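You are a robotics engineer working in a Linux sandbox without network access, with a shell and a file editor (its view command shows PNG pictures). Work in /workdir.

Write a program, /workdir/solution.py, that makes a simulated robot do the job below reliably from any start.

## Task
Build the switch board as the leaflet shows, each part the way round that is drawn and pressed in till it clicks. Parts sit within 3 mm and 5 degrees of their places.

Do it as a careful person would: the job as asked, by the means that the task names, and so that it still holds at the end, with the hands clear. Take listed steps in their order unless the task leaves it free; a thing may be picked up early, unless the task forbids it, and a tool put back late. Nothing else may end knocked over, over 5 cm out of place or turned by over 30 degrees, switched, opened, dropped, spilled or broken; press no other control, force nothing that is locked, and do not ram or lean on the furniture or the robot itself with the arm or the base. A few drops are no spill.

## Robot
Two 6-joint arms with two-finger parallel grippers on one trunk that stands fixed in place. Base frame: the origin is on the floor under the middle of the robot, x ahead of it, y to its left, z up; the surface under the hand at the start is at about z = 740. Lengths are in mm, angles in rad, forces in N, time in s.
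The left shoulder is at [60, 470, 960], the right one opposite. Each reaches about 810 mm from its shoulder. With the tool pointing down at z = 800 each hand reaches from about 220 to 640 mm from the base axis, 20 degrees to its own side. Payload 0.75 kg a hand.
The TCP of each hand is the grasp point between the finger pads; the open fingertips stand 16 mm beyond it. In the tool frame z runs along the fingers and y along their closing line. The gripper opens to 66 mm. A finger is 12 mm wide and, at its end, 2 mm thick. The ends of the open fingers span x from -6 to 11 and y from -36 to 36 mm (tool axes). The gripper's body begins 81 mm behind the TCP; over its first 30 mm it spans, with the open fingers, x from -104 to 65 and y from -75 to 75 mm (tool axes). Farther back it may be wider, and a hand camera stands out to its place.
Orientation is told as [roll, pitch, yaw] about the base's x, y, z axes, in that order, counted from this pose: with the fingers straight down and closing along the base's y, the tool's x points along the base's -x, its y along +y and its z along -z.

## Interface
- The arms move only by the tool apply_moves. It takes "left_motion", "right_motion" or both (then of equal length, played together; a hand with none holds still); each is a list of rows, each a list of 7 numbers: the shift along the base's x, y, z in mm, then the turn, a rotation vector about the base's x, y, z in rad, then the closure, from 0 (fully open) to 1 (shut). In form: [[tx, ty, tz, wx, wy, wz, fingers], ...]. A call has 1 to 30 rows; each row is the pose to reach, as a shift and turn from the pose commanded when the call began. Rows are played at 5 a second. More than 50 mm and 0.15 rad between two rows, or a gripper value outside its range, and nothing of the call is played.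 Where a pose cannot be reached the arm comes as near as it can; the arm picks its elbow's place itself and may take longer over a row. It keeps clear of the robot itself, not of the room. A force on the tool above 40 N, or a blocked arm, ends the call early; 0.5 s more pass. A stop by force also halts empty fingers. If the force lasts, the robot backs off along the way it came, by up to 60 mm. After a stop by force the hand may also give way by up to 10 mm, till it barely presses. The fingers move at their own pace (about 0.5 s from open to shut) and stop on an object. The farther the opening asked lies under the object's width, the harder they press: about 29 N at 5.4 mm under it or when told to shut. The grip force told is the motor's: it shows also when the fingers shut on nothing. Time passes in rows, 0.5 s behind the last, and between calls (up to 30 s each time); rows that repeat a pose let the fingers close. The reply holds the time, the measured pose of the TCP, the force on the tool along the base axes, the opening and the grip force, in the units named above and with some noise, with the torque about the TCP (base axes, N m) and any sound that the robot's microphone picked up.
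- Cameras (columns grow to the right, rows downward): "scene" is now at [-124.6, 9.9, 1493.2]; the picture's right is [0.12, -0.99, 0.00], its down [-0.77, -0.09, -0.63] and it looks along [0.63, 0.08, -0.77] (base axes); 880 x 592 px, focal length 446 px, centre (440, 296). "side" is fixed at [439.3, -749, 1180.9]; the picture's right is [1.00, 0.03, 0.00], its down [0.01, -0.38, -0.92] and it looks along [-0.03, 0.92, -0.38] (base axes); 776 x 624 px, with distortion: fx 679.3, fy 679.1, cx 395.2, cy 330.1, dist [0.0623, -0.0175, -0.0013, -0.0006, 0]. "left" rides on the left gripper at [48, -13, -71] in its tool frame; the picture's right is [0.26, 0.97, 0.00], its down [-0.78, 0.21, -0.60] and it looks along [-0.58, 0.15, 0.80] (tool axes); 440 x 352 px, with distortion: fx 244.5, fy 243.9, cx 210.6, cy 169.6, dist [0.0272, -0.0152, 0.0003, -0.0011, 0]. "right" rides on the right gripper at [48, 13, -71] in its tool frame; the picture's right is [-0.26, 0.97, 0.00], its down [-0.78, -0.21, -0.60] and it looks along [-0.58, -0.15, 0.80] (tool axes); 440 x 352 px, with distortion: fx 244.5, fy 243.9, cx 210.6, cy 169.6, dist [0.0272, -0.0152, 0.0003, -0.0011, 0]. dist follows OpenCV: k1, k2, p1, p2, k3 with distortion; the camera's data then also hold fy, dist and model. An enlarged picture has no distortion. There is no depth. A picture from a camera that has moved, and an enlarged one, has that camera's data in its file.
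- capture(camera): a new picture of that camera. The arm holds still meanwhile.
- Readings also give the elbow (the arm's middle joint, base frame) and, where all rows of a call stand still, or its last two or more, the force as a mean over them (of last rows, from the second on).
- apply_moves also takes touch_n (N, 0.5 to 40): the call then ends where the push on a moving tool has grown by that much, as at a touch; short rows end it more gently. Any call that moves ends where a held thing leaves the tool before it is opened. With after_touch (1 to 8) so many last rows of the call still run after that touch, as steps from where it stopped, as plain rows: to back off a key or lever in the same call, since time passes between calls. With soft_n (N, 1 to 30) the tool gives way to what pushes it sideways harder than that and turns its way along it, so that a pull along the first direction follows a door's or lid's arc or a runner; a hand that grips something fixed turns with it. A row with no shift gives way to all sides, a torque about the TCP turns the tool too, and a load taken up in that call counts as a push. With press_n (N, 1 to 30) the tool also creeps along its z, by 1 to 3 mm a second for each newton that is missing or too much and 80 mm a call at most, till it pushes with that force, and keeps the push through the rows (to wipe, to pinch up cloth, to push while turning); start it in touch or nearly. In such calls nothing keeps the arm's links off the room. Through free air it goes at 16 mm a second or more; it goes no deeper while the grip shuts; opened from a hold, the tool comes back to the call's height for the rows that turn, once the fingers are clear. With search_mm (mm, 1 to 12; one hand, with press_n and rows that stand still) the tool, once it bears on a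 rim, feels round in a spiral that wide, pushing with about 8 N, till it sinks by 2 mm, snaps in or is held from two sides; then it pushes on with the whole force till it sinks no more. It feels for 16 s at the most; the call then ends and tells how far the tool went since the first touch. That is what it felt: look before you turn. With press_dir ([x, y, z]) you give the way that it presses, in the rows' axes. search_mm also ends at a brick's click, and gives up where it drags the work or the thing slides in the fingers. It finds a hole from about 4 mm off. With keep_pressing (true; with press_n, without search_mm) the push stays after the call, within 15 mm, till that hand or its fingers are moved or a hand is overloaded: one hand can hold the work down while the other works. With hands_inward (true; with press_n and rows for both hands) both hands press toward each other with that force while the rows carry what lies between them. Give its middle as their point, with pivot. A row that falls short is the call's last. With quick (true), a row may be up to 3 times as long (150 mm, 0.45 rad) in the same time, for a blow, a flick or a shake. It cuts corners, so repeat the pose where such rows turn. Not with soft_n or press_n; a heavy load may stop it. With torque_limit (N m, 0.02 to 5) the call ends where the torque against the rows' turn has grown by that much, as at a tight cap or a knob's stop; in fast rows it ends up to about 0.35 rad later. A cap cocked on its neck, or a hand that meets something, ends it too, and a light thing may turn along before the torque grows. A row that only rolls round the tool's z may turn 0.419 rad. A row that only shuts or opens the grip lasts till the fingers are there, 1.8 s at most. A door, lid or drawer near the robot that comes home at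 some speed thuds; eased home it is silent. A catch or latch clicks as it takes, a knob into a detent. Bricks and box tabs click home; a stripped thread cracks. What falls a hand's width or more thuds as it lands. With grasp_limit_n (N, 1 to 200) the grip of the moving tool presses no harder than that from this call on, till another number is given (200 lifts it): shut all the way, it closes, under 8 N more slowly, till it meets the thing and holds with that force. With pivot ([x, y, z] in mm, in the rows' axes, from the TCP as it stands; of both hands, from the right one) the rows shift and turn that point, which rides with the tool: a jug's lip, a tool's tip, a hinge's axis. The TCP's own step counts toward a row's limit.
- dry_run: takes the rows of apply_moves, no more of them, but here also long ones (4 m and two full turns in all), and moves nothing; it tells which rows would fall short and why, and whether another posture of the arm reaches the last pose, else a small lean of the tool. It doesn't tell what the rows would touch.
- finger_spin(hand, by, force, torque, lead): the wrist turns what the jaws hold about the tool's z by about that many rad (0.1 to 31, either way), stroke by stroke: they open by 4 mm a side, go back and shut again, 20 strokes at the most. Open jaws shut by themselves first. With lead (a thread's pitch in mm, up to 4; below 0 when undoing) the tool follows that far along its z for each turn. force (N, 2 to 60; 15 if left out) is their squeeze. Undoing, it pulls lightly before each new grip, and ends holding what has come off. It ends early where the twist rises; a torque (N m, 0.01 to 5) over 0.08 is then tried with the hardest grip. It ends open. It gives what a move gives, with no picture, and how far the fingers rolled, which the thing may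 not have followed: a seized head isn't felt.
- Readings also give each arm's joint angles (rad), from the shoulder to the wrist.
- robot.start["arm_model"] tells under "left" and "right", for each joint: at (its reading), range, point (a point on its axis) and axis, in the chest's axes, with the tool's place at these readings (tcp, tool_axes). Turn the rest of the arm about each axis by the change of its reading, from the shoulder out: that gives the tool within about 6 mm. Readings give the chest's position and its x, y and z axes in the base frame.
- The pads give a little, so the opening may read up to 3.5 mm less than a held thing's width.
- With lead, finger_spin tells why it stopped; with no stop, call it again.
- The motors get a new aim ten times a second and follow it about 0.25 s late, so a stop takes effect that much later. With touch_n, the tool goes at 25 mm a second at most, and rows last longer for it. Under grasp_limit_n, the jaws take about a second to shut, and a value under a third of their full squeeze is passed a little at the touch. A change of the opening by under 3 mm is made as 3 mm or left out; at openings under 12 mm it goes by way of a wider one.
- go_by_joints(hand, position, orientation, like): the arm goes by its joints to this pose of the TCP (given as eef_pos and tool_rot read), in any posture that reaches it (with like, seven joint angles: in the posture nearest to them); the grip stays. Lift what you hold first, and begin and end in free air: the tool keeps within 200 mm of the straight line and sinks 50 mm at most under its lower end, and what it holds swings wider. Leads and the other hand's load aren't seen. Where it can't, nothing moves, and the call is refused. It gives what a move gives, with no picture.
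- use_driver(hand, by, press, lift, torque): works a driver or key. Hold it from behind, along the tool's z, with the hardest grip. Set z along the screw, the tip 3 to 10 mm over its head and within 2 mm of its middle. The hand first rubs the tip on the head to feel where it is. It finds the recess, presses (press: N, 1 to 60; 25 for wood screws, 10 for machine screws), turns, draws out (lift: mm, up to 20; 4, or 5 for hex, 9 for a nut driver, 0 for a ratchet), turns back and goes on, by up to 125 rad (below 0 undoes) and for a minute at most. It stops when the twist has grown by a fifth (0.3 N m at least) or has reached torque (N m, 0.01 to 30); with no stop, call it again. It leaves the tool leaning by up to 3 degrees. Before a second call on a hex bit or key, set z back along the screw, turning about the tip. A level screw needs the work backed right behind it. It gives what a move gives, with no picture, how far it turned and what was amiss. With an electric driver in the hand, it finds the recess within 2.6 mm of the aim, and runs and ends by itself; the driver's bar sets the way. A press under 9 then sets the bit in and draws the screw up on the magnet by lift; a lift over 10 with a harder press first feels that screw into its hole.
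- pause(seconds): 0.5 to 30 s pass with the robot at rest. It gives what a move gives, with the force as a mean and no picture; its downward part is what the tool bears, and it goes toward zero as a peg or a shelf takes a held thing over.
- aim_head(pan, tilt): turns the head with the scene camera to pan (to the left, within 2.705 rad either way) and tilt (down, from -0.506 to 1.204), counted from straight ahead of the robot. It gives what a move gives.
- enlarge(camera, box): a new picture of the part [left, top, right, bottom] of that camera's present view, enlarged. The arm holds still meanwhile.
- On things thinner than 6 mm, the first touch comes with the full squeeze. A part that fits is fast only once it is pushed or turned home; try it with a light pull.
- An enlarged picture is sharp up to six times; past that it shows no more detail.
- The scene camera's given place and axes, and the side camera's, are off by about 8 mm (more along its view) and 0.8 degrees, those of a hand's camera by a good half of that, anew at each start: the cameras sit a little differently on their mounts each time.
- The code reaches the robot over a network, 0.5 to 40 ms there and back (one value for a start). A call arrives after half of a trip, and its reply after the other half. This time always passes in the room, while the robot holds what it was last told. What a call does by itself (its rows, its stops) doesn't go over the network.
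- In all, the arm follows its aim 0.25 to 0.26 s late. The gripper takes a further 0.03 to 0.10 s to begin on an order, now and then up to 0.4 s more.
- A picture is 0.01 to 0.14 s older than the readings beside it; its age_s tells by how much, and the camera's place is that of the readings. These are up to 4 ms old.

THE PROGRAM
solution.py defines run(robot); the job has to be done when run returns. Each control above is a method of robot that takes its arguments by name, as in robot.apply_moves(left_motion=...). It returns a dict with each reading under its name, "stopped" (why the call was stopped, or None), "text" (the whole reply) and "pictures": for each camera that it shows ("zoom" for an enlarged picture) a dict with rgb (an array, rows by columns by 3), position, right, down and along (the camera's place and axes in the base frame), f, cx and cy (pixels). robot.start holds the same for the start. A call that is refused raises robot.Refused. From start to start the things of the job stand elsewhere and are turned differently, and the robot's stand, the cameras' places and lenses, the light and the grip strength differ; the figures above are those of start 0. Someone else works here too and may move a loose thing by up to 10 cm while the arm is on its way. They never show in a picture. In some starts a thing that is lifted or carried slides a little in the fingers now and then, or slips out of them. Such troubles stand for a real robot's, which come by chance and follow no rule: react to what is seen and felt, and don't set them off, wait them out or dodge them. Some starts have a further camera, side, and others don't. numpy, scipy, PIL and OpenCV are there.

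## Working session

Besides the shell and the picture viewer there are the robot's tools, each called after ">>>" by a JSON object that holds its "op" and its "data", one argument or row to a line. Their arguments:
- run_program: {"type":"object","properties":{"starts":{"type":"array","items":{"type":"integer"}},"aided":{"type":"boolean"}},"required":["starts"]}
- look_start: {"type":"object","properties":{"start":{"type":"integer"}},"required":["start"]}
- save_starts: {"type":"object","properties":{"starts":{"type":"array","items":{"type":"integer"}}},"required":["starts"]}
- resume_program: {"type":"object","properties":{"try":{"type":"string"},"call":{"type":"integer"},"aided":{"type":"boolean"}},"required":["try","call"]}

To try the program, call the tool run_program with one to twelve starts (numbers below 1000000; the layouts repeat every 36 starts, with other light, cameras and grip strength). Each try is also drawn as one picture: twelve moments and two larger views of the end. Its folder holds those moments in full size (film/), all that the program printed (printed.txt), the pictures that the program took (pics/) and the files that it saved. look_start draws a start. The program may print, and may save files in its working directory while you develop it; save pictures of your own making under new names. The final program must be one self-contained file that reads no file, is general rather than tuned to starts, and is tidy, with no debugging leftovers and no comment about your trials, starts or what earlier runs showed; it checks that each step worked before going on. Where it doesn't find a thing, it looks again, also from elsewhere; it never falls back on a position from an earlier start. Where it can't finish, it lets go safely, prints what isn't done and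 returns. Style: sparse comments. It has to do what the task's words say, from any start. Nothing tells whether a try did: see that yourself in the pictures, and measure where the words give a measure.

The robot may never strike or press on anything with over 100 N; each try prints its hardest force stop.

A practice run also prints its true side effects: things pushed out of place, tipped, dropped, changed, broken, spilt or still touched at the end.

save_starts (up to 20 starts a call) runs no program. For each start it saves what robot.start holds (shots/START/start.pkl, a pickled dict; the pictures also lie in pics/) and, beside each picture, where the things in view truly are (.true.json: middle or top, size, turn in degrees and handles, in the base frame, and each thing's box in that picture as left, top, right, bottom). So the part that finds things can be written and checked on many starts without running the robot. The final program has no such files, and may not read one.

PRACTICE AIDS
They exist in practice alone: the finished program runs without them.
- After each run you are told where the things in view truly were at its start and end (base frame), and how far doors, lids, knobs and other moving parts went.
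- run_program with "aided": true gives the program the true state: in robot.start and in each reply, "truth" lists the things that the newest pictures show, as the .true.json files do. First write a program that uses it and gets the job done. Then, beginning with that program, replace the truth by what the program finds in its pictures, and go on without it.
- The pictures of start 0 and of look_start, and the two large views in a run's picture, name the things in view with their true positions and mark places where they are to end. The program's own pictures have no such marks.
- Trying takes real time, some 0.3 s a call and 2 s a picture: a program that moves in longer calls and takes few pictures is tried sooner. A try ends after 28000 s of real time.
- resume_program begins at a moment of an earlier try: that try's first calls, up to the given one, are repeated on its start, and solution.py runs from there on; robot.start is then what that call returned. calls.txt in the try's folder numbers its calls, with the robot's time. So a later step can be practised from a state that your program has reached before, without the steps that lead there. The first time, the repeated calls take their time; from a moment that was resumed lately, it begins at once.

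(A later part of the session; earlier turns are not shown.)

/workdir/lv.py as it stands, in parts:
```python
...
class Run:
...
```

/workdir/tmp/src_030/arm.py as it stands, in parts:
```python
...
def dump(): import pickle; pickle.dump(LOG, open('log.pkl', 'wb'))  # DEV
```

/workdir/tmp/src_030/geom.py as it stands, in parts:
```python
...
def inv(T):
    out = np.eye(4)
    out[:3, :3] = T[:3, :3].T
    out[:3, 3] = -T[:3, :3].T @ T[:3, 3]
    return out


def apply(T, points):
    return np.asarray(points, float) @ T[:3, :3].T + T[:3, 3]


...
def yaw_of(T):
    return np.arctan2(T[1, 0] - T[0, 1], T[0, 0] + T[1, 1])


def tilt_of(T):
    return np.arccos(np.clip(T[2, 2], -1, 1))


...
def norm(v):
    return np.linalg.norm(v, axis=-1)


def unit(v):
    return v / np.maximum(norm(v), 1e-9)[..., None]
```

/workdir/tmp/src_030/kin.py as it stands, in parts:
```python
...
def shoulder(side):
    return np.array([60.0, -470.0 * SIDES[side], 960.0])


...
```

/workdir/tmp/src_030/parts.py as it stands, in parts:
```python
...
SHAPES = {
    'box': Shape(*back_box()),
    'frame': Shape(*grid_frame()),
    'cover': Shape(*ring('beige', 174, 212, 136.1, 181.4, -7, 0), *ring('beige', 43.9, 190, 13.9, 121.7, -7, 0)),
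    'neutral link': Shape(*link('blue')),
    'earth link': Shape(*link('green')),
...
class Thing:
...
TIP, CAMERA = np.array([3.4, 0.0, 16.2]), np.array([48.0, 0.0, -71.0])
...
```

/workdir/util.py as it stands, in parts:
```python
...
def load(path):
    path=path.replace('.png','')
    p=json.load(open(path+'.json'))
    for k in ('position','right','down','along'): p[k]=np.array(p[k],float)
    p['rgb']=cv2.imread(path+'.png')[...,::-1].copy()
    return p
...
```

View /workdir/tmp/m.png

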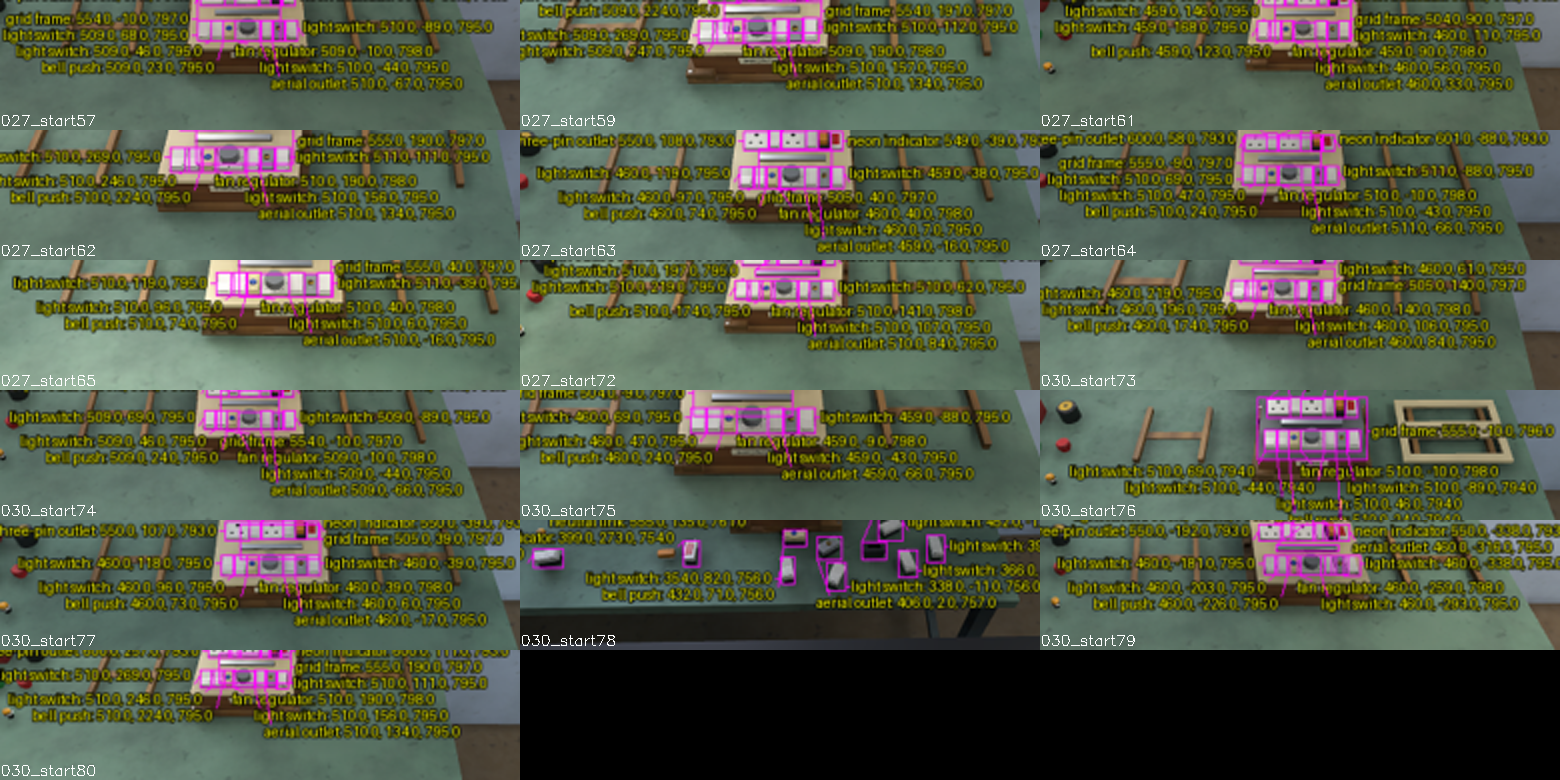

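```bash
cd /workdir; for r in 024_start56 028_start103; do echo == $r; cut -c1-120 runs/$r/printed.txt | grep -v '^ *$' | awk '/STEP cover/{p=1} p' | grep -v '^locate\|  sink' | tail -42; done; for r in 021_start46 021_start49 023_start66; do echo == $r; grep -v '^locate' runs/$r/printed.txt | grep -A13 -m1 'MEND frame' | cut -c1-100; done
```

```text
== 024_start56
  push 24 [-0.3 -3.5 -0.8 -1.3  0.7 -0.5] [ 6.5  6.5 26.6]
  push 27 [-0.4 -3.7 -0.7 -1.3  0.8 -0.6] [ 2.1  2.1 28.2]
  push 30 [-0.8 -4.3 -0.5 -1.6  0.8 -0.6] [ 5.9  4.8 29.8]
    heard: snap
MEND switch
 press right tilt 30 spare 70
 fit switch 0.82 [ 0.8 -3.3 -2.9 -6.1 -1.9  0. ]
  push 4 [-0.2 -0.5 -0.4 -0.1  0.2  0. ] [-7.5 -9.1  5.4]
  push 8 [-0.2 -0.6 -0.5 -0.1  0.2 -0.1] [-3.5 -3.1  9.4]
  push 12 [-0.2 -0.6 -0.6 -0.3 -0.  -0. ] [-4.4 -3.7 13.8]
  push 15 [-0.2 -0.6 -0.7 -0.6  0.3 -0.2] [-7.2 -9.1 17.9]
  push 18 [-0.1 -0.7 -0.8 -0.5  0.4 -0.3] [ 4.2  6.2 22.1]
  push 21 [-0.1 -0.8 -0.8 -0.6  0.2 -0.3] [ 7.   7.8 24.7]
  push 24 [-0.2 -0.9 -0.8 -0.7  0.1 -0.2] [ 4.4  6.7 26.6]
  push 27 [-0.2 -1.  -0.7 -0.7  0.4 -0.3] [-5.8 -7.7 26. ]
  push 30 [-0.3 -1.7 -0.5 -0.9  0.6 -0.1] [-4.2 -6.  26. ]
MEND bell push
 press right tilt 40 spare 59
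 fit bell push 0.6 [-0.2 -1.2  1.6 -0.   0.  -0.1]
  push 4 [ 0.6 -0.5 -2.7 -0.2  0.  -0.4] [10.6 14.7  2.3]
  push 8 [ 0.6 -0.8 -2.8 -0.5 -0.   0. ] [ 2.4  2.6 13.8]
  push 12 [ 0.8 -2.  -2.5 -0.8  0.1 -0.3] [ -6.9 -10.6  15.7]
  push 15 [ 0.9 -2.4 -2.7 -0.8  0.3 -0.6] [-8.4 -9.8 17.4]
  push 18 [ 1.  -2.5 -2.6 -1.1  0.2 -0.3] [-0.8  0.  20.7]
  push 21 [ 1.1 -4.4 -2.6 -1.5  0.5 -0.6] [-6.4 -7.3 24.4]
  push 24 [ 0.9 -5.2 -2.9 -1.6  0.6 -0.9] [-3.2 -3.5 27.8]
MEND knob
 press right tilt 30 spare 58
 fit knob 0.63 [ 0.1  0.2 -0.2 -0.1 -0.   0. ]
  push 4 [-1.4 -2.5  9.5 -0.7  0.4  0. ] [-0.2 -0.8  3.1]
  push 8 [-2.3 -5.  -0.7 -1.3  1.  -0.4] [1.7 2.6 6.3]
MEND outlet
 press left tilt 40 spare 44
 fit outlet 0.9 [ 0.  -0.2  0.4  0.2 -0.3 -0.2]
  push 4 [-1.3  0.   1.7  0.2  0.3 -0.1] [ 2.3 -2.2 -1.1]
  push 8 [-0.8  0.1  1.3  0.3  0.1  0. ] [-3.6  1.1 11.2]
  push 12 [-0.7 -0.   1.2  0.4  0.2 -0.2] [-10.7   8.9  14. ]
  push 15 [-0.7  0.2  0.9  0.7  0.3  0.2] [-5.3  4.  17. ]
    heard: snap
  push 18 [-1.1  0.3  0.2  0.8  0.4  0.2] [-0.2  0.8 17.7]
MB 383 cpu 216 t 2408.1
not done: [] 0
== 028_start103
STEP cover [0. 0.]
CARRY cover right cost 2.23 w 19 tilt -48 tip 0 [78. 68.  0.] spare 86,21 FINAL t 1689.0
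 fit cover 0.94 [ 0.1  0.2 -0.6 -0.2  0.2  0. ]
 at grip [-0.1 -0.5 -0.5  0.   0.4  0.1]
 opening 17.9 of 19
  held 0.59 [-1.4  0.1 -0.4  0.1 -0.   0.1] open 17.9
  board 0.6 209 [ 0.2 -0.7 -0.   0.   0.1  0.3]
  push 2.5 [-1.1  0.9 -1.8]
  held 0.6 [-1.4  0.1 -0.4  0.  -0.1  0.1] open 17.9
  there (0, 0) [ 0.7 -2.1 11.2  0.5  0.2 -0.2] low 12.1 True
  board 0.6 222 [ 0.3 -0.2  0.1  0.1  0.   0.2]
  push 2.5 [-1.7 -1.4 -1.7]
  held 0.64 [-1.5  0.2 -0.3  0.2 -2.2  0.7] open 17.9
  there (0, 0) [0.9 0.6 8.  1.1 1.3 0.2] low 12.1 True
  let go 3.5
 press left tilt 30 spare 37
 fit cover 0.57 [-1.7  2.8 -1.5 -0.5  0.3  0.6]
  push 4 [-2.  -0.2  1.9 -0.1  0.1 -0.3] [-8.4  5.7  5.7]
  push 8 [-2.7  0.3  1.8  0.2  0.5 -0.3] [ 0.2 -0.8 10.6]
  push 12 [-3.   0.5  1.6  0.5  1.   0. ] [-11.6   8.4  13.6]
  push 15 [-2.8  0.6  1.6  0.5  1.   0.1] [-1.7  0.9 17.9]
  push 18 [-3.   0.7  1.3  0.4  1.   0.2] [ 24.3 -17.6  21.6]
  push 21 [-3.2  0.8  1.4  0.5  1.   0.2] [-4.5  1.2 20.1]
    heard: pop
  push 24 [-3.9  1.4  1.2  0.7  1.4  0.1] [ 0.1 -1.3 22.3]
  push 27 [-4.1  1.7  1.3  0.8  1.5  0.1] [-4.1  0.4 25.5]
  push 30 [-4.5  1.9  1.2  0.7  1.7  0.4] [-5.2  2.6 27. ]
    heard: snap
 press left tilt 55 spare 48
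 fit cover 0.61 [-0.  -0.5 -0.9  0.3  0.1 -0.3]
  push 4 [-1.2  0.9  2.8 -0.2 -0.1  0.1] [-16.1   4.2  10.1]
  push 8 [ 0.   0.4  2.4 -0.1 -0.2  0.1] [-14.5   7.   12.7]
  push 12 [ 1.1 -0.8  2.5 -0.2 -0.1  0.1] [-12.4   4.6  18.1]
  push 15 [ 1.1 -1.   2.2 -0.1  0.1  0.3] [-9.   4.8 19.7]
  push 18 [ 1.3 -1.1  2.3 -0.1 -0.2  0.2] [-4.8  1.8 21.7]
  push 21 [ 1.4 -1.2  2.2 -0.1 -0.1  0.3] [-14.9   5.3  25.1]
    heard: snap
  push 24 [ 1.1 -0.8  1.1  0.3 -0.   0.1] [-18.2   5.5  28.2]
MB 348 cpu 140 t 1815.0
not done: [] 0
All parts have clicked in.
== 021_start46
MEND frame
 press left tilt 40 spare 41
 fit frame 0.8 [ 0.1 -0.6  0.4  0.   0.   0.3]
  push 4 [-0.8  0.6  0.8  0.1 -0.  -0. ] [-11.9  10.    7.1]
  push 8 [-0.7  0.6  0.5  0.6  0.7  0.2] [-12.3   9.7  11.8]
  push 12 [-0.9  1.   0.4  0.5  0.4  0.2] [-0.6  0.  15.5]
  push 15 [-1.   1.1  0.5  0.7  0.4  0.1] [-2.9  1.4 15.7]
  push 18 [-1.5  1.9  0.6  0.9  0.7  0.4] [-4.3  4.7 18. ]
  push 21 [-1.8  2.2  0.5  1.2  1.3  0.5] [-9.6  7.8 22. ]
  push 24 [-1.8  2.4  0.4  1.3  1.3  0.5] [-2.9  0.5 23. ]
    heard: snap
  push 27 [-3.4  3.7 -0.7  1.8  2.   0.7] [-10.5   8.5  27.6]
 press left tilt 55 spare 13
 fit switch 0.75 [-3.1 -0.8 -8.7 -7.1  1.3 -0.6]
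== 021_start49
MEND frame
 press left tilt 44 spare 39
 fit frame 0.82 [-0.1 -0.   0.8  0.1  0.   0.6]
  push 4 [ 0.2 -0.1  1.7  0.1 -0.1  0.1] [-4.8  2.9  8.9]
  push 8 [ 0.1  0.   1.7  0.2  0.3 -0.2] [-10.    4.2   9.7]
  push 12 [ 0.1 -0.1  1.5  0.1  0.3 -0.3] [-7.2  4.4 15.6]
  push 15 [-0.  -0.   1.5  0.3  0.5 -0.3] [-13.8   7.8  18.3]
  push 18 [-0.2  0.2  1.4  0.4  0.6 -0.4] [-10.2   4.9  19.5]
  push 21 [-0.4  0.5  1.6  0.5  0.7 -0.5] [-11.    6.5  22.2]
    heard: snap
  push 24 [-0.8  0.5  0.7  0.5  1.  -0.5] [ 3.6 -0.2 24.2]
 press left tilt 48 spare 23
 fit outlet 0.88 [-0.3 -0.1 -0.5 -1.1  0.1  0.5]
  push 4 [-0.1 -0.3  1.6 -0.  -0.1 -0.3] [ 23.5 -13.4   1.7]
== 023_start66
MEND frame
 press left tilt 40 spare 59
 fit frame 0.86 [ 0.   0.2 -0.3 -0.  -0.  -0.1]
  push 4 [-1.3  1.9  1.3  0.5  0.8 -0.3] [ 3.  -2.6 -2.1]
  push 8 [-1.4  2.6  0.4  0.6  0.8 -0.3] [-5.4  3.7 13.3]
  push 12 [-1.4  2.5  0.5  0.6  1.  -0.3] [-12.4   9.1  15.1]
  push 15 [-1.3  2.6  0.6  0.5  1.4 -0.3] [-12.7   9.8  17.4]
    heard: snap
  push 18 [-1.6  2.2  0.7  0.5  1.5 -0.1] [-3.9  5.  22.9]
 press left tilt 40 spare 50
 fit outlet 0.97 [ 0.9 -0.9 -1.   0.  -0.2 -0.1]
  push 4 [-0.1 -0.5  1.3  0.   0.  -0.4] [-13.8   4.9   6.1]
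  push 8 [-0.2 -0.3  1.1  0.   0.2 -0.1] [-11.8   3.8   9.9]
  push 12 [-0.4 -0.   1.2  0.1  0.4 -0.2] [-10.6   3.5  14. ]
```

```bash
cd /workdir; python3 -c "
import cv2,numpy as np,glob
ims=[]
for r in ['030_start78','024_start55','023_start86','020_start14']:
    im=cv2.imread(f'runs/{r}/film.png')[690:850,130:500]
    c=cv2.resize(im,None,fx=2.2,fy=2.2,interpolation=cv2.INTER_CUBIC); cv2.putText(c,r,(0,20),0,.6,(0,0,255),2); ims.append(c)
cv2.imwrite('tmp/m.png',np.vstack([np.hstack(ims[i:i+2]) for i in range(0,len(ims),2)]))
"
```

```text
(no output)
```

View /workdir/tmp/m.png

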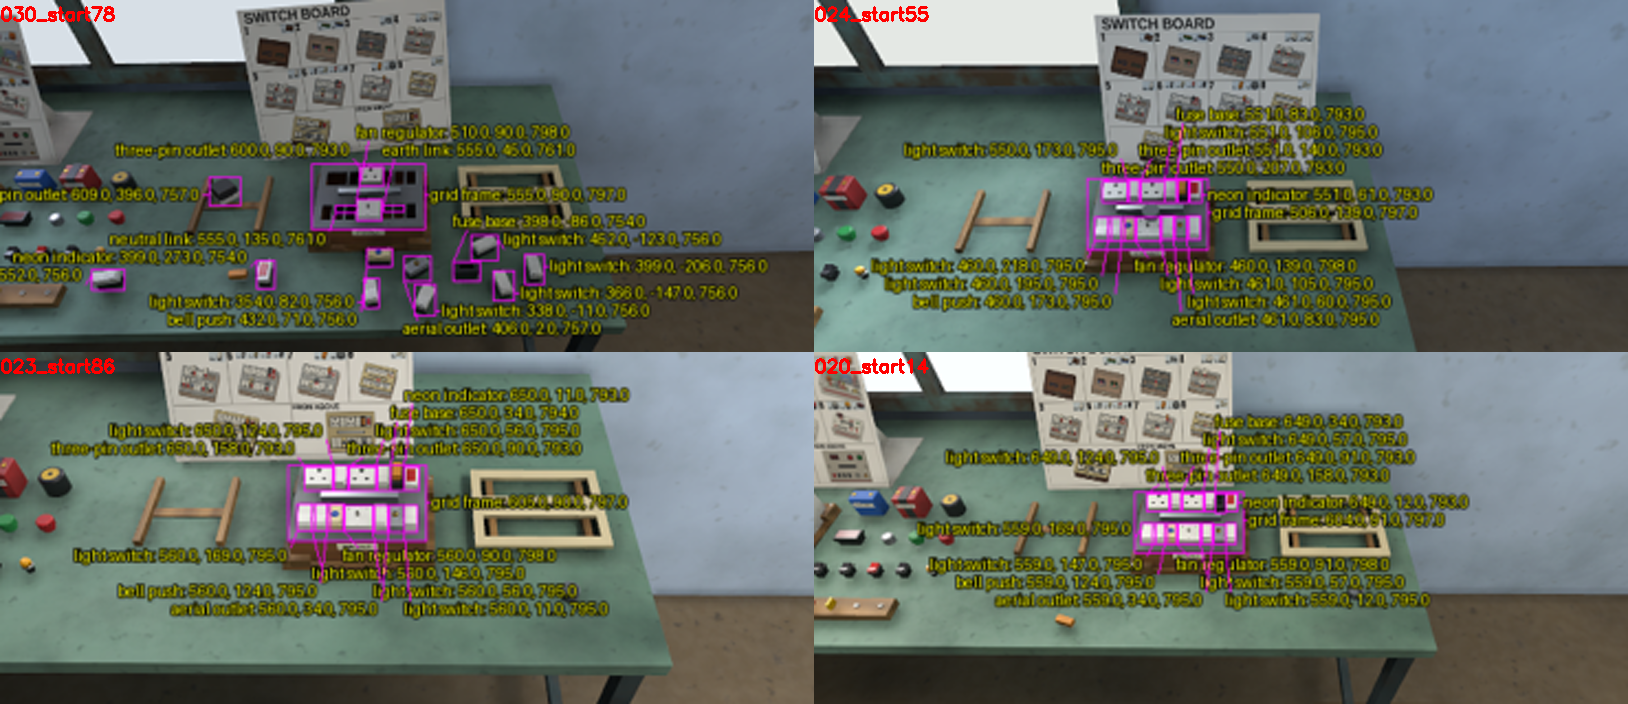

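```bash
cd /workdir; export OMP_NUM_THREADS=1 OPENBLAS_NUM_THREADS=1; cat > an79.py <<'E'
from lv import *
import collections
D=collections.defaultdict(list)
for f in sorted(glob.glob('runs/02[478]_start*/log.pkl')+glob.glob('runs/030_start*/log.pkl')):
    L=pickle.load(open(f,'rb')); first=None
    for e in L:
        if e.get('tag')=='press' and 'push' in e and np.any(e['push']):
            F=round(-e['push'][2]); tip=apply(e['tool'],TIP); out=unit((tip-shoulder(e['side']))*(1,1,0))
            if F==8: first=tip
            if F>8 and first is not None:
                lean=e['tool'][:3,2]@out
                D[F].append([(tip-first)@out,np.cross(out,tip-first)[2],e['force']@out,np.cross(out,e['force'])[2],e['force'][2],lean,norm((tip-shoulder(e['side']))[:2]),e['q'][1]])
np.set_printoptions(precision=2,suppress=True,linewidth=200)
for F in sorted(D):
    a=np.array(D[F]); print(F,len(a),'mean',a.mean(0)[:5],'sd',a.std(0)[:5])
a=np.array(D[21]+D[24]+D[27])
for col,edges in ((5,[-1,.3,.5,.6,.7,1]),(6,[0,550,600,650,680,800]),(7,[0,.8,.95,1.05,1.12,1.3])):
  for lo,hi in zip(edges,edges[1:]):
    m=(a[:,col]>lo)&(a[:,col]<=hi)
    if m.any(): print(col,lo,hi,m.sum(),a[m].mean(0)[:5],a[m].std(0)[:3])
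E
python3 an79.py; for f in runs/02[478]_start*/printed.txt runs/030*/printed.txt; do grep -v '^locate' $f | awk '/^STEP/{s=$2" "$3; sub(/ \[.*/,"",s)} w&&/^  push [0-9]+ \[/{print s, $2} {w=0} /heard: snap/{w=1}'; done | sort | uniq -c | awk '{k=$2; if (NF==4) k=$2" "$3; a[k]=a[k]" "$NF":"$1} END{for(k in a) print k, a[k]}'
```

```text
12 622 mean [-0.1   0.03 -6.4  -0.01 14.68] sd [0.44 0.31 7.48 1.17 1.71]
15 532 mean [-0.17  0.05 -5.3  -0.03 16.94] sd [0.59 0.42 7.92 1.15 1.62]
18 277 mean [-0.45  0.08 -4.4   0.1  19.2 ] sd [0.79 0.54 7.98 1.14 1.77]
21 140 mean [-0.84  0.04 -4.71  0.12 21.7 ] sd [0.97 0.57 8.26 1.26 1.67]
24 89 mean [-1.12 -0.04 -3.55  0.01 24.13] sd [1.34 0.7  7.66 1.37 1.89]
27 54 mean [-1.34 -0.07 -2.39  0.24 26.44] sd [1.54 0.79 9.66 1.7  2.13]
30 38 mean [-1.97 -0.12 -0.58  0.26 28.92] sd [ 1.72  0.76 10.71  1.38  1.9 ]
5 -1 0.3 65 [-0.21  0.08 -5.96  0.08 22.77] [0.41 0.24 7.37]
5 0.3 0.5 102 [-1.34  0.04 -4.97 -0.09 22.7 ] [1.   0.32 7.38]
5 0.5 0.6 43 [-1.62 -0.22 -1.04  0.31 24.17] [1.07 1.11 8.73]
5 0.6 0.7 70 [-1.12  0.1  -1.9   0.22 24.17] [1.48 0.64 9.58]
5 0.7 1 3 [  2.83  -2.67 -10.83   2.25  29.23] [0.69 0.97 5.52]
6 0 550 17 [-0.12 -0.   -7.31 -0.03 23.61] [0.53 0.28 7.62]
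6 550 600 34 [-0.23  0.05 -5.74  0.15 22.41] [0.39 0.19 7.2 ]
6 600 650 74 [-1.03  0.11 -4.36 -0.05 22.36] [0.94 0.26 6.81]
6 650 680 116 [-1.   -0.09 -3.72  0.34 24.22] [1.44 0.73 8.75]
6 680 800 42 [-2.09 -0.02 -0.75 -0.2  23.5 ] [ 0.89  1.12 10.03]
7 0 0.8 31 [-0.4   0.02 -4.54 -0.12 22.99] [0.89 0.24 8.16]
7 0.8 0.95 170 [-1.12  0.09 -3.5   0.14 23.01] [0.97 0.51 7.47]
7 0.95 1.05 82 [-1.07 -0.22 -4.51  0.14 24.27] [ 1.69  0.93 10.13]
fuse carrier  12:8 15:12 18:6 24:2 30:1
aerial outlet  12:6 15:22 18:1 4:1
switch  12:39 15:127 18:12 8:2
neutral link  18:18 21:13
regulator  12:2 15:2 18:19 21:9
fuse base  12:2 15:12 18:15 24:1
frame  18:1 21:5 24:12 27:7 30:6
knob  12:1 15:25 18:3
outlet  15:8 18:41 21:9 24:2 27:1
cover  15:1 18:1 21:3 24:16 27:6 30:1
bell push  12:10 15:18 18:2
neon  12:8 15:22
earth link  15:5 18:15 21:11 24:1
```

```bash
cd /workdir; export OMP_NUM_THREADS=1 OPENBLAS_NUM_THREADS=1; cut -c1-150 runs/030_start76/printed.txt | awk '/t 570/{p=1} /STEP regulator/{p=0} p' | grep -v '^locate\|  sink\|on board \[\]\|found \[\]' | head -70; cat an51.py; python3 an51.py 030_start76 605 1080 20
```

```text
CARRY outlet left cost 1.41 w 44 tilt 15 tip 0 [ 0.  0. 22.] spare 81,185 stage [412. 298.] t 570.5
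 fit outlet 0.78 [-0.2 -0.3  0.6  0.1 -0.5 -0. ]
 way round [1.49, 0.54, 0.64, 0.54]
 at grip [-0.6  0.  -0.  -0.2  0.  -0.2]
 opening 43.0 of 44.3
  held 0.78 [ 0.2  0.1  2.8 -0.1 -0.1 -0.2] open 43.0
 set down [-0.3  0.3 -0.8  0.  -0.4  0.3]
  let go 10.0
CARRY outlet left cost 0.36 w 44 tilt 48 tip 0 [ 0.  0. 25.] spare 115,34 FINAL t 609.9
 fit outlet 0.75 [ 0.5  0.1  0.5  0.5 -0.8  0.1]
 way round [1.51, 0.61, 0.62, 0.61]
 at grip [-0.3  0.7 -0.7  0.2  0.5 -0.1]
 opening 43.2 of 44.3
[] [ 0.1  0.6  1.5  0.6  1.6 -2.4] insert
SETBACK stopped in row 5 (left hand): the held thing left the tool; the commanded pose is now the measured one
  let go 10.0
  found [('outlet', np.float64(0.18), [418.0, 401.0, 761.0], 96), ('switch', np.float64(0.64), [360.0, 417.0, 756.0], 0)]
survey: missing [] box [546. -17.]
CARRY outlet left cost 0.84 w 44 tilt -55 tip 0 [-13.   0.  25.] spare 95,50 FINAL t 636.7
 lies [404.9 393.7 763.  -21.7  94.9  26.8]
 side up 0.09 0.21 [424.3 402.4 772.9  69.7 -66.2 -63.3]
 fit outlet 0.09 [ 2.3  0.1  2.8 -0.2  1.6  1.5]
SETBACK the outlet is not where it was
  found [('outlet', np.float64(0.16), [419.0, 402.0, 761.0], 91)]
survey: missing [] box [546. -17.]
CARRY outlet left cost 1.91 w 44 tilt -55 tip 0 [ 0. 13. 25.] spare 111,9 FINAL t 669.3
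 lies [406.5 394.2 761.7  56.9  90.8  94.2]
 side up 0.1 0.24 [ 416.8  389.1  770.6  124.9 -128.8    1.9]
 fit outlet 0.09 [ 0.9 -1.6 -1.4 -0.1 -0.8  0.2]
SETBACK the outlet is not where it was
  found [('regulator', np.float64(0.61), [506.0, 387.0, 760.0], 0)]
survey: missing ['outlet'] box [546. -17.]
  found [('outlet', np.float64(0.27), [385.0, 403.0, 753.0], 78)]
around left 380 420 missing ['outlet']
around left 300 200 missing ['outlet']
around left 460 180 missing ['outlet']
around left 580 220 missing ['outlet']
around left 560 420 missing ['outlet']
around right 380 420 missing ['outlet']
around right 300 200 missing ['outlet']
around right 460 180 missing ['outlet']
  found [('outlet', np.float64(0.15), [778.0, -206.0, 750.0], 10)]
around right 580 220 missing ['outlet']
around right 560 420 missing ['outlet']
SETBACK no outlet is in sight
survey: missing ['outlet'] box [546. -17.]
  found [('outlet', np.float64(0.38), [393.0, 397.0, 753.0], 104)]
around left 380 420 missing []
CARRY outlet left cost 5.58 w 44 tilt 55 tip 0.09 [ 0. 13. 25.] spare 391,39 stage [452. 346.] t 905.9
 lies [ 403.4  386.4  756.2   49.8 -115.   -91.8]
 fit outlet 0.64 [-0.3  3.5 -2.3  5.4  0.3  2.6]
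 way round [0.76, 0.69, 0.76, 0.7]
 at grip [-0.1 -0.1 -0.  -0.2  0.4  0.1]
 opening 43.3 of 44.4
  held 0.59 [ 1.8  0.2  4.3  2.2 28.4 -2.6] open 43.3
SETBACK the place is out of reach with this grip
  held 0.64 [-0.1  0.1  0.2  0.3  0.1  0.1] open 43.3
 set down [-0.3  0.2  1.  -0.1 -0.3  0. ]
  let go 10.0
survey: missing [] box [546. -17.]
CARRY outlet left cost 2.55 w 44 tilt -55 tip 0 [ 0. 13. 25.] spare 142,8 FINAL t 972.5
 lies [390.5 477.4 759.6  54.   80.9  88.4]
 fit outlet 0.69 [ 0.3 -1.4 -0.3 -1.5 -0.1 -0.1]
 way round [1.54, 0.56, 0.62, 0.56]
 at grip [ 0.7 -0.2  0.1 -0.1 -0.1 -0. ]
 opening 43.2 of 44.4
[] [-0.1  0.6  1.7  0.1  1.4 -2.9] pick
SETBACK stopped in row 6 (left hand): the held thing left the tool; the commanded pose is now the measured one
  let go 10.0
  found [('outlet', np.float64(0.55), [409.0, 487.0, 763.0], 84)]
from lv import *
R=Run(sys.argv[1]); t0,t1=map(float,sys.argv[2:4]); ims=[R.overlay(e['k'],1) for e in R.looks if t0<=e.get('time',-1)<=t1 and e['notes']][:int(sys.argv[4])]
montage(ims,4,'tmp/m.png')
```

View /workdir/tmp/m.png

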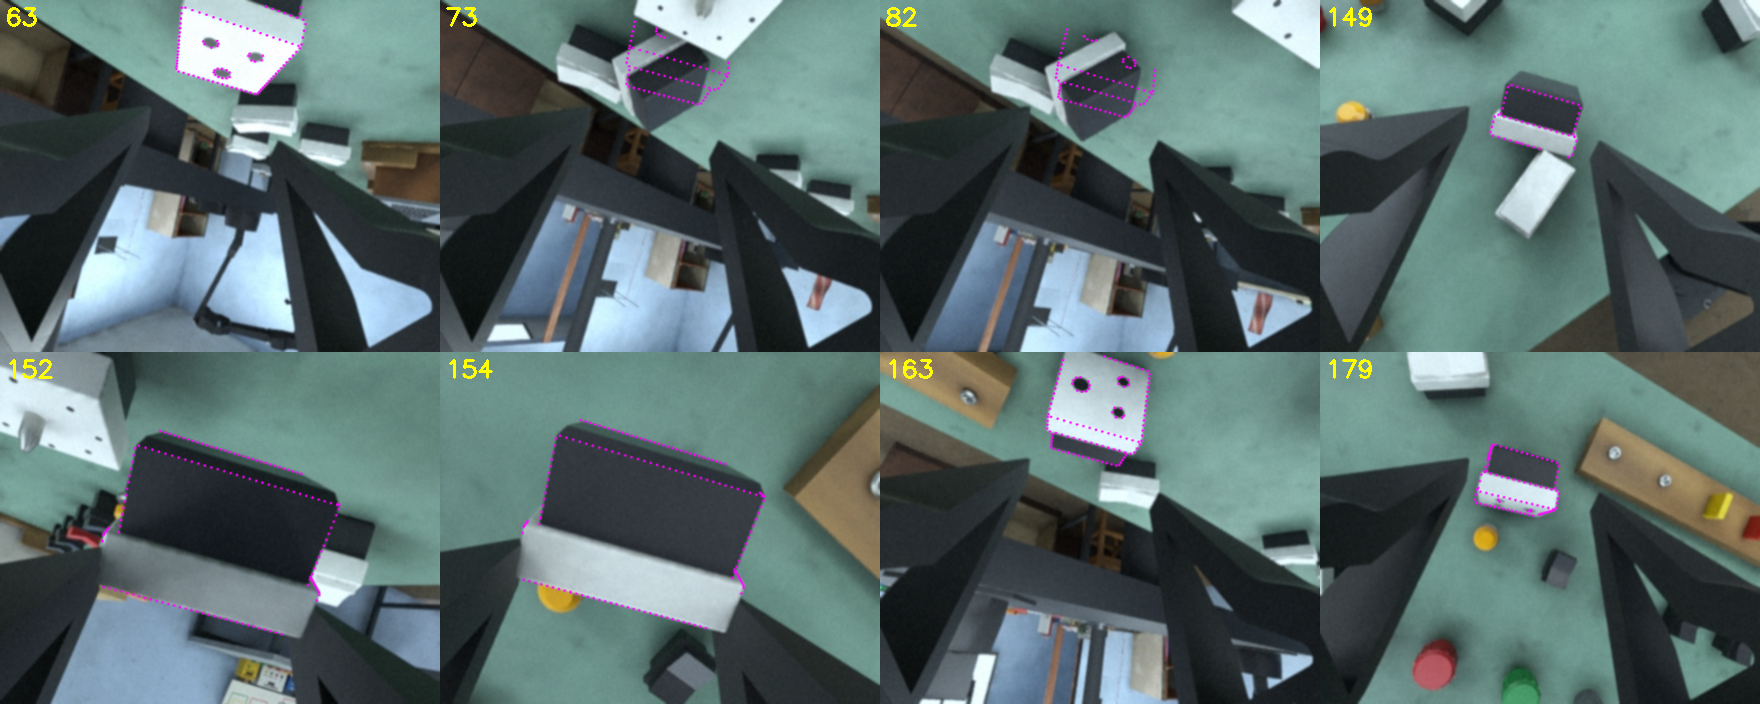

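```bash
cd /workdir; sed -n 95,266p src/track.py; cat an75.py; grep -n "BATTEN_Z\s*=\|BENCH_Z, " src/*.py | head
```

```text
            d, face = shape.cast(apply(inv(T), origin), rays[near] @ T[:3, :3])
            hit = d < depth[near]
            near, face = near[hit], face[hit]
            depth[near], paint[near], owner[near] = d[hit], shape.paints[face], k
            normal[near] = shape.planes[face, :3] @ T[:3, :3].T
    return depth, paint, normal, owner


def shaded(paint, normal):
    return COLOURS[paint] * (0.64 + 0.36 * np.maximum(normal[:, 2:], 0))


# ---------------------------------------------------------------- fitting shapes to pictures

class View:
    """A picture without distortion, and the pose of its camera."""

    def __init__(self, picture, blur=0.7):
        self.rgb = cv2.GaussianBlur(picture['rgb'].astype(np.float32), (0, 0), blur)
        self.f = picture['f']
        self.centre = np.array([picture['cx'], picture['cy']]) - 0.5
        self.size = np.array(self.rgb.shape[1::-1])
        self.told = np.eye(4)
        axes = np.c_[picture['right'], picture['down'], picture['along']]
        self.told[:3] = np.c_[Rotation.from_matrix(axes).as_matrix(), picture['position']]
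        self.T = self.told
        self.hidden = np.zeros(self.rgb.shape[:2], np.uint8)

    def project(self, points):
        p = apply(inv(self.T), points)
        return self.centre + self.f * p[..., :2] / np.maximum(p[..., 2:], 1.0)

    def rays(self, pixels):
        return unit(np.c_[(pixels - self.centre) / self.f, np.ones(len(pixels))]) @ self.T[:3, :3].T

    def sample(self, pixels, image=None):
        grid = pixels.astype(np.float32).reshape(len(pixels), -1, 2)
        image = self.rgb if image is None else image
        out = cv2.remap(image, grid, None, cv2.INTER_LINEAR, borderMode=cv2.BORDER_REPLICATE)
        return out.reshape(pixels.shape[:-1] + image.shape[2:])

    def shows(self, pixels, border=3):
        inside = ((pixels > border) & (pixels < self.size - 1 - border)).all(-1)
        column, row = np.moveaxis(np.clip(pixels.round().astype(int), 0, self.size - 1), -1, 0)
        return inside & (self.hidden[row, column] == 0)


class Outline:
    """The edges of some things that a view should show, with the change of colour across each."""

    def __init__(self, view, things, others=(), spacing=4.0):
        self.view = view
        origin = view.T[:3, 3]
        parts = []
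        for shape, T in things:
            eye = apply(inv(T), origin)
            p, d, shift = shape.edge_points(eye, norm(shape.middle - eye) / view.f, spacing)
            parts.append([apply(T, p), d @ T[:3, :3].T, apply(T, p + shift)])
        sharp, along, points = np.concatenate(parts, axis=1)
        keep = view.shows(view.project(sharp)) & (norm(np.cross(along, unit(sharp - origin))) > 0.3)
        scene = list(things) + list(others)
        keep[keep] = cast(scene, origin, unit(sharp[keep] - origin))[0] > norm(sharp[keep] - origin) - 0.3
        sharp, along, points = sharp[keep], along[keep], points[keep]
        pixels = view.project(sharp)
        across = unit(view.project(sharp + 0.1 * along) - pixels)[:, ::-1] * (1, -1)
        (depth0, paint0, normal0, _), (depth1, paint1, normal1, _) = (
            cast(scene, origin, view.rays(pixels + side * across)) for side in (-1.5, 1.5))
        step = shaded(paint1, normal1) - shaded(paint0, normal0)
        keep = (paint0 != paint1) | (norm(normal1 - normal0) > 0.6) | (np.abs(depth1 - depth0) > 25)
        self.points, self.across, self.step = points[keep], across[keep], step[keep]
        self.pixels = view.project(self.points)

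    def strength(self, slope):
        """How well colour slopes, given per edge point, agree with the expected change."""
        expected = np.einsum('nkc,nc->nk', slope, unit(self.step).astype(np.float32))
        doubt = np.clip(1.2 - norm(self.step) / 90, 0.0, 0.8)[:, None]
        return np.maximum(expected, doubt * norm(slope))

    def best_shifts(self, reach, count):
        """The shifts in the picture, up to reach pixels, at which the edges match best."""
        stride = max(1.0, reach / 14)
        image = cv2.GaussianBlur(self.view.rgb, (0, 0), 0.6 * stride)
        line = np.arange(-np.ceil(reach / stride), np.ceil(reach / stride) + 1) * stride
        shifts = np.stack(np.meshgrid(line, line), -1).reshape(-1, 2)
        at, half = self.pixels[:, None] + shifts, stride * self.across[:, None]
        s = self.strength(self.view.sample(at + half, image) - self.view.sample(at - half, image))
        score = (s / (s + 30)).mean(0) * (1 - 0.15 * (norm(shifts) / reach) ** 2)
        grid = score.reshape(len(line), -1)
        peaks = np.flatnonzero(grid >= cv2.dilate(grid, np.ones((3, 3))))
        return shifts[peaks[np.argsort(-score[peaks])[:count]]]

    def find(self, reach):
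        """Offsets and weights of the three best edges across each point."""
        line = np.arange(-np.ceil(reach) - 2, np.ceil(reach) + 3)
        at = self.pixels[:, None] + line[:, None] * self.across[:, None]
        side = self.across[:, None, ::-1] * (1, -1)
        profile = sum(self.view.sample(at + k * side) for k in (-1, 0, 1)) / 3
        s = self.strength(profile[:, 2:] - profile[:, :-2])
        before, middle, after = s[:, :-2], s[:, 1:-1], s[:, 2:]
        peak = (middle > before) & (middle >= after) & (middle > 4)
        offset = line[2:-2] + 0.5 * (after - before) / np.maximum(2 * middle - before - after, 1e-3) * peak
        weight = peak * middle ** 2 / (middle ** 2 + (9 + 0.12 * norm(self.step)[:, None]) ** 2)
        best = np.argsort(-weight, axis=1)[:, :3]
        return np.take_along_axis(offset, best, 1), np.take_along_axis(weight, best, 1)


def placed(T, things):
    return [(shape, T @ local) for shape, local in things]


class Fit:
    """Pose of a rigid group of things that best matches the edges in the views.

    sigma says how far (mm, rad) the pose may lie from the prior, along the prior's own axes."""

    def __init__(self, views, things, prior, sigma, others=(), start=None, reaches=(6, 3, 2), spacing=4.0):
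        self.T = prior if start is None else start
        self.score, self.count = 0.0, 0
        stiffness = np.diag(1 / np.square(sigma))
        self.cov = np.linalg.inv(stiffness)
        for reach in reaches:
            outlines = [Outline(view, placed(self.T, things), others, spacing) for view in views]
            found = [(o, apply(inv(self.T), o.points), *o.find(reach)) for o in outlines if len(o.points) > 5]
            if not found:
                self.score, self.count = 0.0, 0
                return
            for width in np.geomspace(reach * 0.7, max(0.6, reach * 0.2), 5):
                J, miss, weight = (np.concatenate(x) for x in zip(*(self.terms(*f, width) for f in found)))
                H = (J.T * weight) @ J / width ** 2 + stiffness
                step = np.linalg.solve(H, (J.T * weight) @ miss / width ** 2 - stiffness @ twist(inv(prior) @ self.T))
                self.T = self.T @ pose(step[:3], step[3:])
            self.score, self.count, self.cov = weight.mean(), len(weight), np.linalg.inv(H)

    def terms(self, outline, local, offsets, weights, width):
        view = outline.view
        C = inv(view.T) @ self.T
        p = apply(C, local)
        pixels = view.centre + view.f * p[:, :2] / p[:, 2:]
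        miss = offsets - ((pixels - outline.pixels) * outline.across).sum(1)[:, None]
        weights = weights * np.exp(-0.5 * (miss / width) ** 2)
        slope = np.c_[outline.across, -(outline.across * p[:, :2]).sum(1) / p[:, 2]] * view.f / p[:, 2:] @ C[:3, :3]
        mean = (miss * weights).sum(1) / (weights.sum(1) + 1e-9)
        return np.c_[slope, np.cross(local, slope)], mean, weights.max(1)


def search(view, things, prior, sigma, reach, others=(), count=4):
    """The best fit in one view when the things may show up to reach pixels from where they are expected."""
    outline = Outline(view, placed(prior, things), others, spacing=6)
    starts = [prior]
    if len(outline.points) > 10:
        depth = np.median(apply(inv(view.T), outline.points)[:, 2])
        starts = [pose(view.T[:3, :2] @ shift * depth / view.f) @ prior for shift in outline.best_shifts(reach, count)]
    reaches = (12, 7, 4, 2) if reach > 20 else (6, 3, 2)
    return max((Fit([view], things, prior, sigma, others, start, reaches) for start in starts), key=lambda f: f.score)


def refined(view, shape, T, pivot, doubts, others):
    """Pose and score of a thing under the least doubt about the pivot's pose that no greater one clearly beats."""
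    best, local = None, inv(pivot) @ T
    for sigma, reach in doubts:
        fit = search(view, [(shape, local)], pivot, sigma, reach * view.f / norm((pivot - view.T)[:3, 3]), others, 3)
        if not best or fit.score * min(1, fit.count / (best.count + 1)) > best.score + 0.11:
            best = fit
    return best.T @ local, best.score


def mask(view, things, margin=4):
    """Leaves the part of a view that these things cover out of all fits."""
    u, v = np.meshgrid(np.arange(0, view.size[0], 4) + 1.5, np.arange(0, view.size[1], 4) + 1.5)
    covered = cast(things, view.T[:3, 3], view.rays(np.c_[u.ravel(), v.ravel()]))[3].reshape(u.shape) >= 0
    covered = cv2.resize(covered.astype(np.uint8), None, fx=4, fy=4, interpolation=cv2.INTER_NEAREST)
    view.hidden = cv2.dilate(covered, np.ones((2 * margin + 1,) * 2))[:view.size[1], :view.size[0]]
from lv import *
import os,io,contextlib
ims=[]
for d in sorted(glob.glob('runs/02[2-8]_start*')):
    if not os.path.exists(d+'/log.pkl') or int(d[5:8]) in (25,26): continue
    R=Run(d[5:]); seen=set()
    for e in R.looks:
        n=e['notes'].get('refit')
        if not n or e['tag']!='pick' or SHAPES[n['kind']].radius>60: continue
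        th=Thing(n['kind'],n['prior']); key=(th.kind,tuple((th.middle/30).round()))
        if th.upright or key in seen: continue
        seen.add(key)
        j=Job.__new__(Job); j.world=World(); j.world.things=[Thing(k,T) for k,T,f in n['things'] if not (k==th.kind and np.allclose(T,th.T))]+[th]
        v=View(load(e['file'])); v.rgb*=np.clip(200/np.percentile(v.rgb[::4,::4],98),1,1.7); v.T=e['after']@inv(e['tool'])@e['T']; mask(v,fingers(e['after'],e['opening']),2)
        o=io.StringIO(); t0=time.time()
        with contextlib.redirect_stdout(o): ok=j.check_side_up(v,th)
        if o.getvalue():
            print(d[5:],th.kind,o.getvalue().split('[')[0][8:],round(np.degrees(tilt_of(n['prior']))),'' if ok else f'-> {np.degrees(tilt_of(th.T)):.0f} #{len(ims)}',f'{time.time()-t0:.0f}s')
            if not ok: ims.append(cv2.resize(draw(v,solids_of([th]),j.others(th),1),(300,240)))
montage(ims,4,'tmp/m.png')
src/geom.py:20:BATTEN_Z = BENCH_Z + 14
src/survey.py:171:            thing.T = flat(*self.ground(top, BENCH_Z + thing.shape.high[2])[0, :2], BENCH_Z, yaw_of(fit.T))
src/world.py:27:    layer = np.full(MAP.shape[:2], BENCH_Z, np.float32)
src/world.py:148:        found = self.find_large(view, 'box', BENCH_Z, sigma)
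src/world.py:153:            level = flat(*box.T[:2, 3], BENCH_Z, yaw_of(box.T))
```

```bash
cd /workdir; export OMP_NUM_THREADS=1 OPENBLAS_NUM_THREADS=1; cat > an80.py <<'E'
from lv import *
import os
cases=[]
for d in sorted(glob.glob('runs/02[0-8]_start*')+glob.glob('runs/030_start*')):
    if not os.path.exists(d+'/log.pkl') or int(d[5:8]) in (25,26): continue
    try: R=Run(d[5:])
    except Exception as x: continue
    seen=set()
    for e in R.looks:
        n=e['notes'].get('refit')
        if not n or e['tag']!='pick' or SHAPES[n['kind']].radius>60 or 'file' not in e: continue
        th=Thing(n['kind'],n['prior']); key=(th.kind,tuple((th.middle/30).round()),round(yaw_of(th.T)*2))
        if th.upright or key in seen: continue
        seen.add(key)
        things=[(k,T) for k,T,f in n['things'] if not (k==th.kind and np.allclose(T,th.T))]
        cases.append(dict(run=d[5:],kind=th.kind,T=th.T,fit=n['T'],score=n['score'],things=things,file=e['file'],vT=e['after']@inv(e['tool'])@e['T'],tool=e['after'],opening=e['opening']))
pickle.dump(cases,open('tmp/fallen.pkl','wb'))
print(len(cases),[(c['run'][:3]+c['run'][9:],c['kind'],round(float(c['score']),2),round(np.degrees(tilt_of(c['T'])))) for c in cases if c['score']<.45 or tilt_of(c['T'])>.8])
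E
python3 an80.py
```

```text
55 [('02010', 'switch', 0.69, 84), ('02138', 'regulator', 0.62, 81), ('02138', 'switch', 0.73, 81), ('02138', 'fuse base', 0.56, 93), ('02141', 'fuse base', 0.23, 84), ('02141', 'knob', 0.19, 95), ('02142', 'fuse base', 0.25, 168), ('02144', 'regulator', 0.16, 66), ('02144', 'regulator', 0.18, 64), ('02144', 'regulator', 0.13, 67), ('02144', 'switch', 0.0, 84), ('02144', 'switch', 0.68, 84), ('02146', 'fuse carrier', 0.63, 91), ('02366', 'switch', 0.45, 118), ('02366', 'switch', 0.76, 90), ('02367', 'earth link', 0.23, 1), ('02367', 'neon', 0.54, 179), ('02367', 'neon', 0.73, 90), ('02382', 'earth link', 0.51, 95), ('02382', 'earth link', 0.49, 90), ('02382', 'earth link', 0.28, 91), ('02382', 'earth link', 0.41, 172), ('02382', 'earth link', 0.64, 168), ('02382', 'earth link', 0.57, 90), ('02385', 'earth link', 0.29, 95), ('02385', 'earth link', 0.11, 90), ('02386', 'outlet', 0.65, 83), ('02455', 'knob', 0.12, 110), ('02455', 'knob', 0.18, 99), ('02765', 'outlet', 0.58, 175), ('02765', 'outlet', 0.76, 90), ('02765', 'aerial outlet', 0.61, 85), ('028132', 'knob', 0.21, 80), ('028132', 'knob', 0.56, 180), ('028132', 'knob', 0.53, 90), ('03076', 'outlet', 0.09, 96), ('03076', 'outlet', 0.09, 91), ('03076', 'outlet', 0.64, 104), ('03076', 'outlet', 0.69, 85), ('03076', 'outlet', 0.56, 84)]
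```

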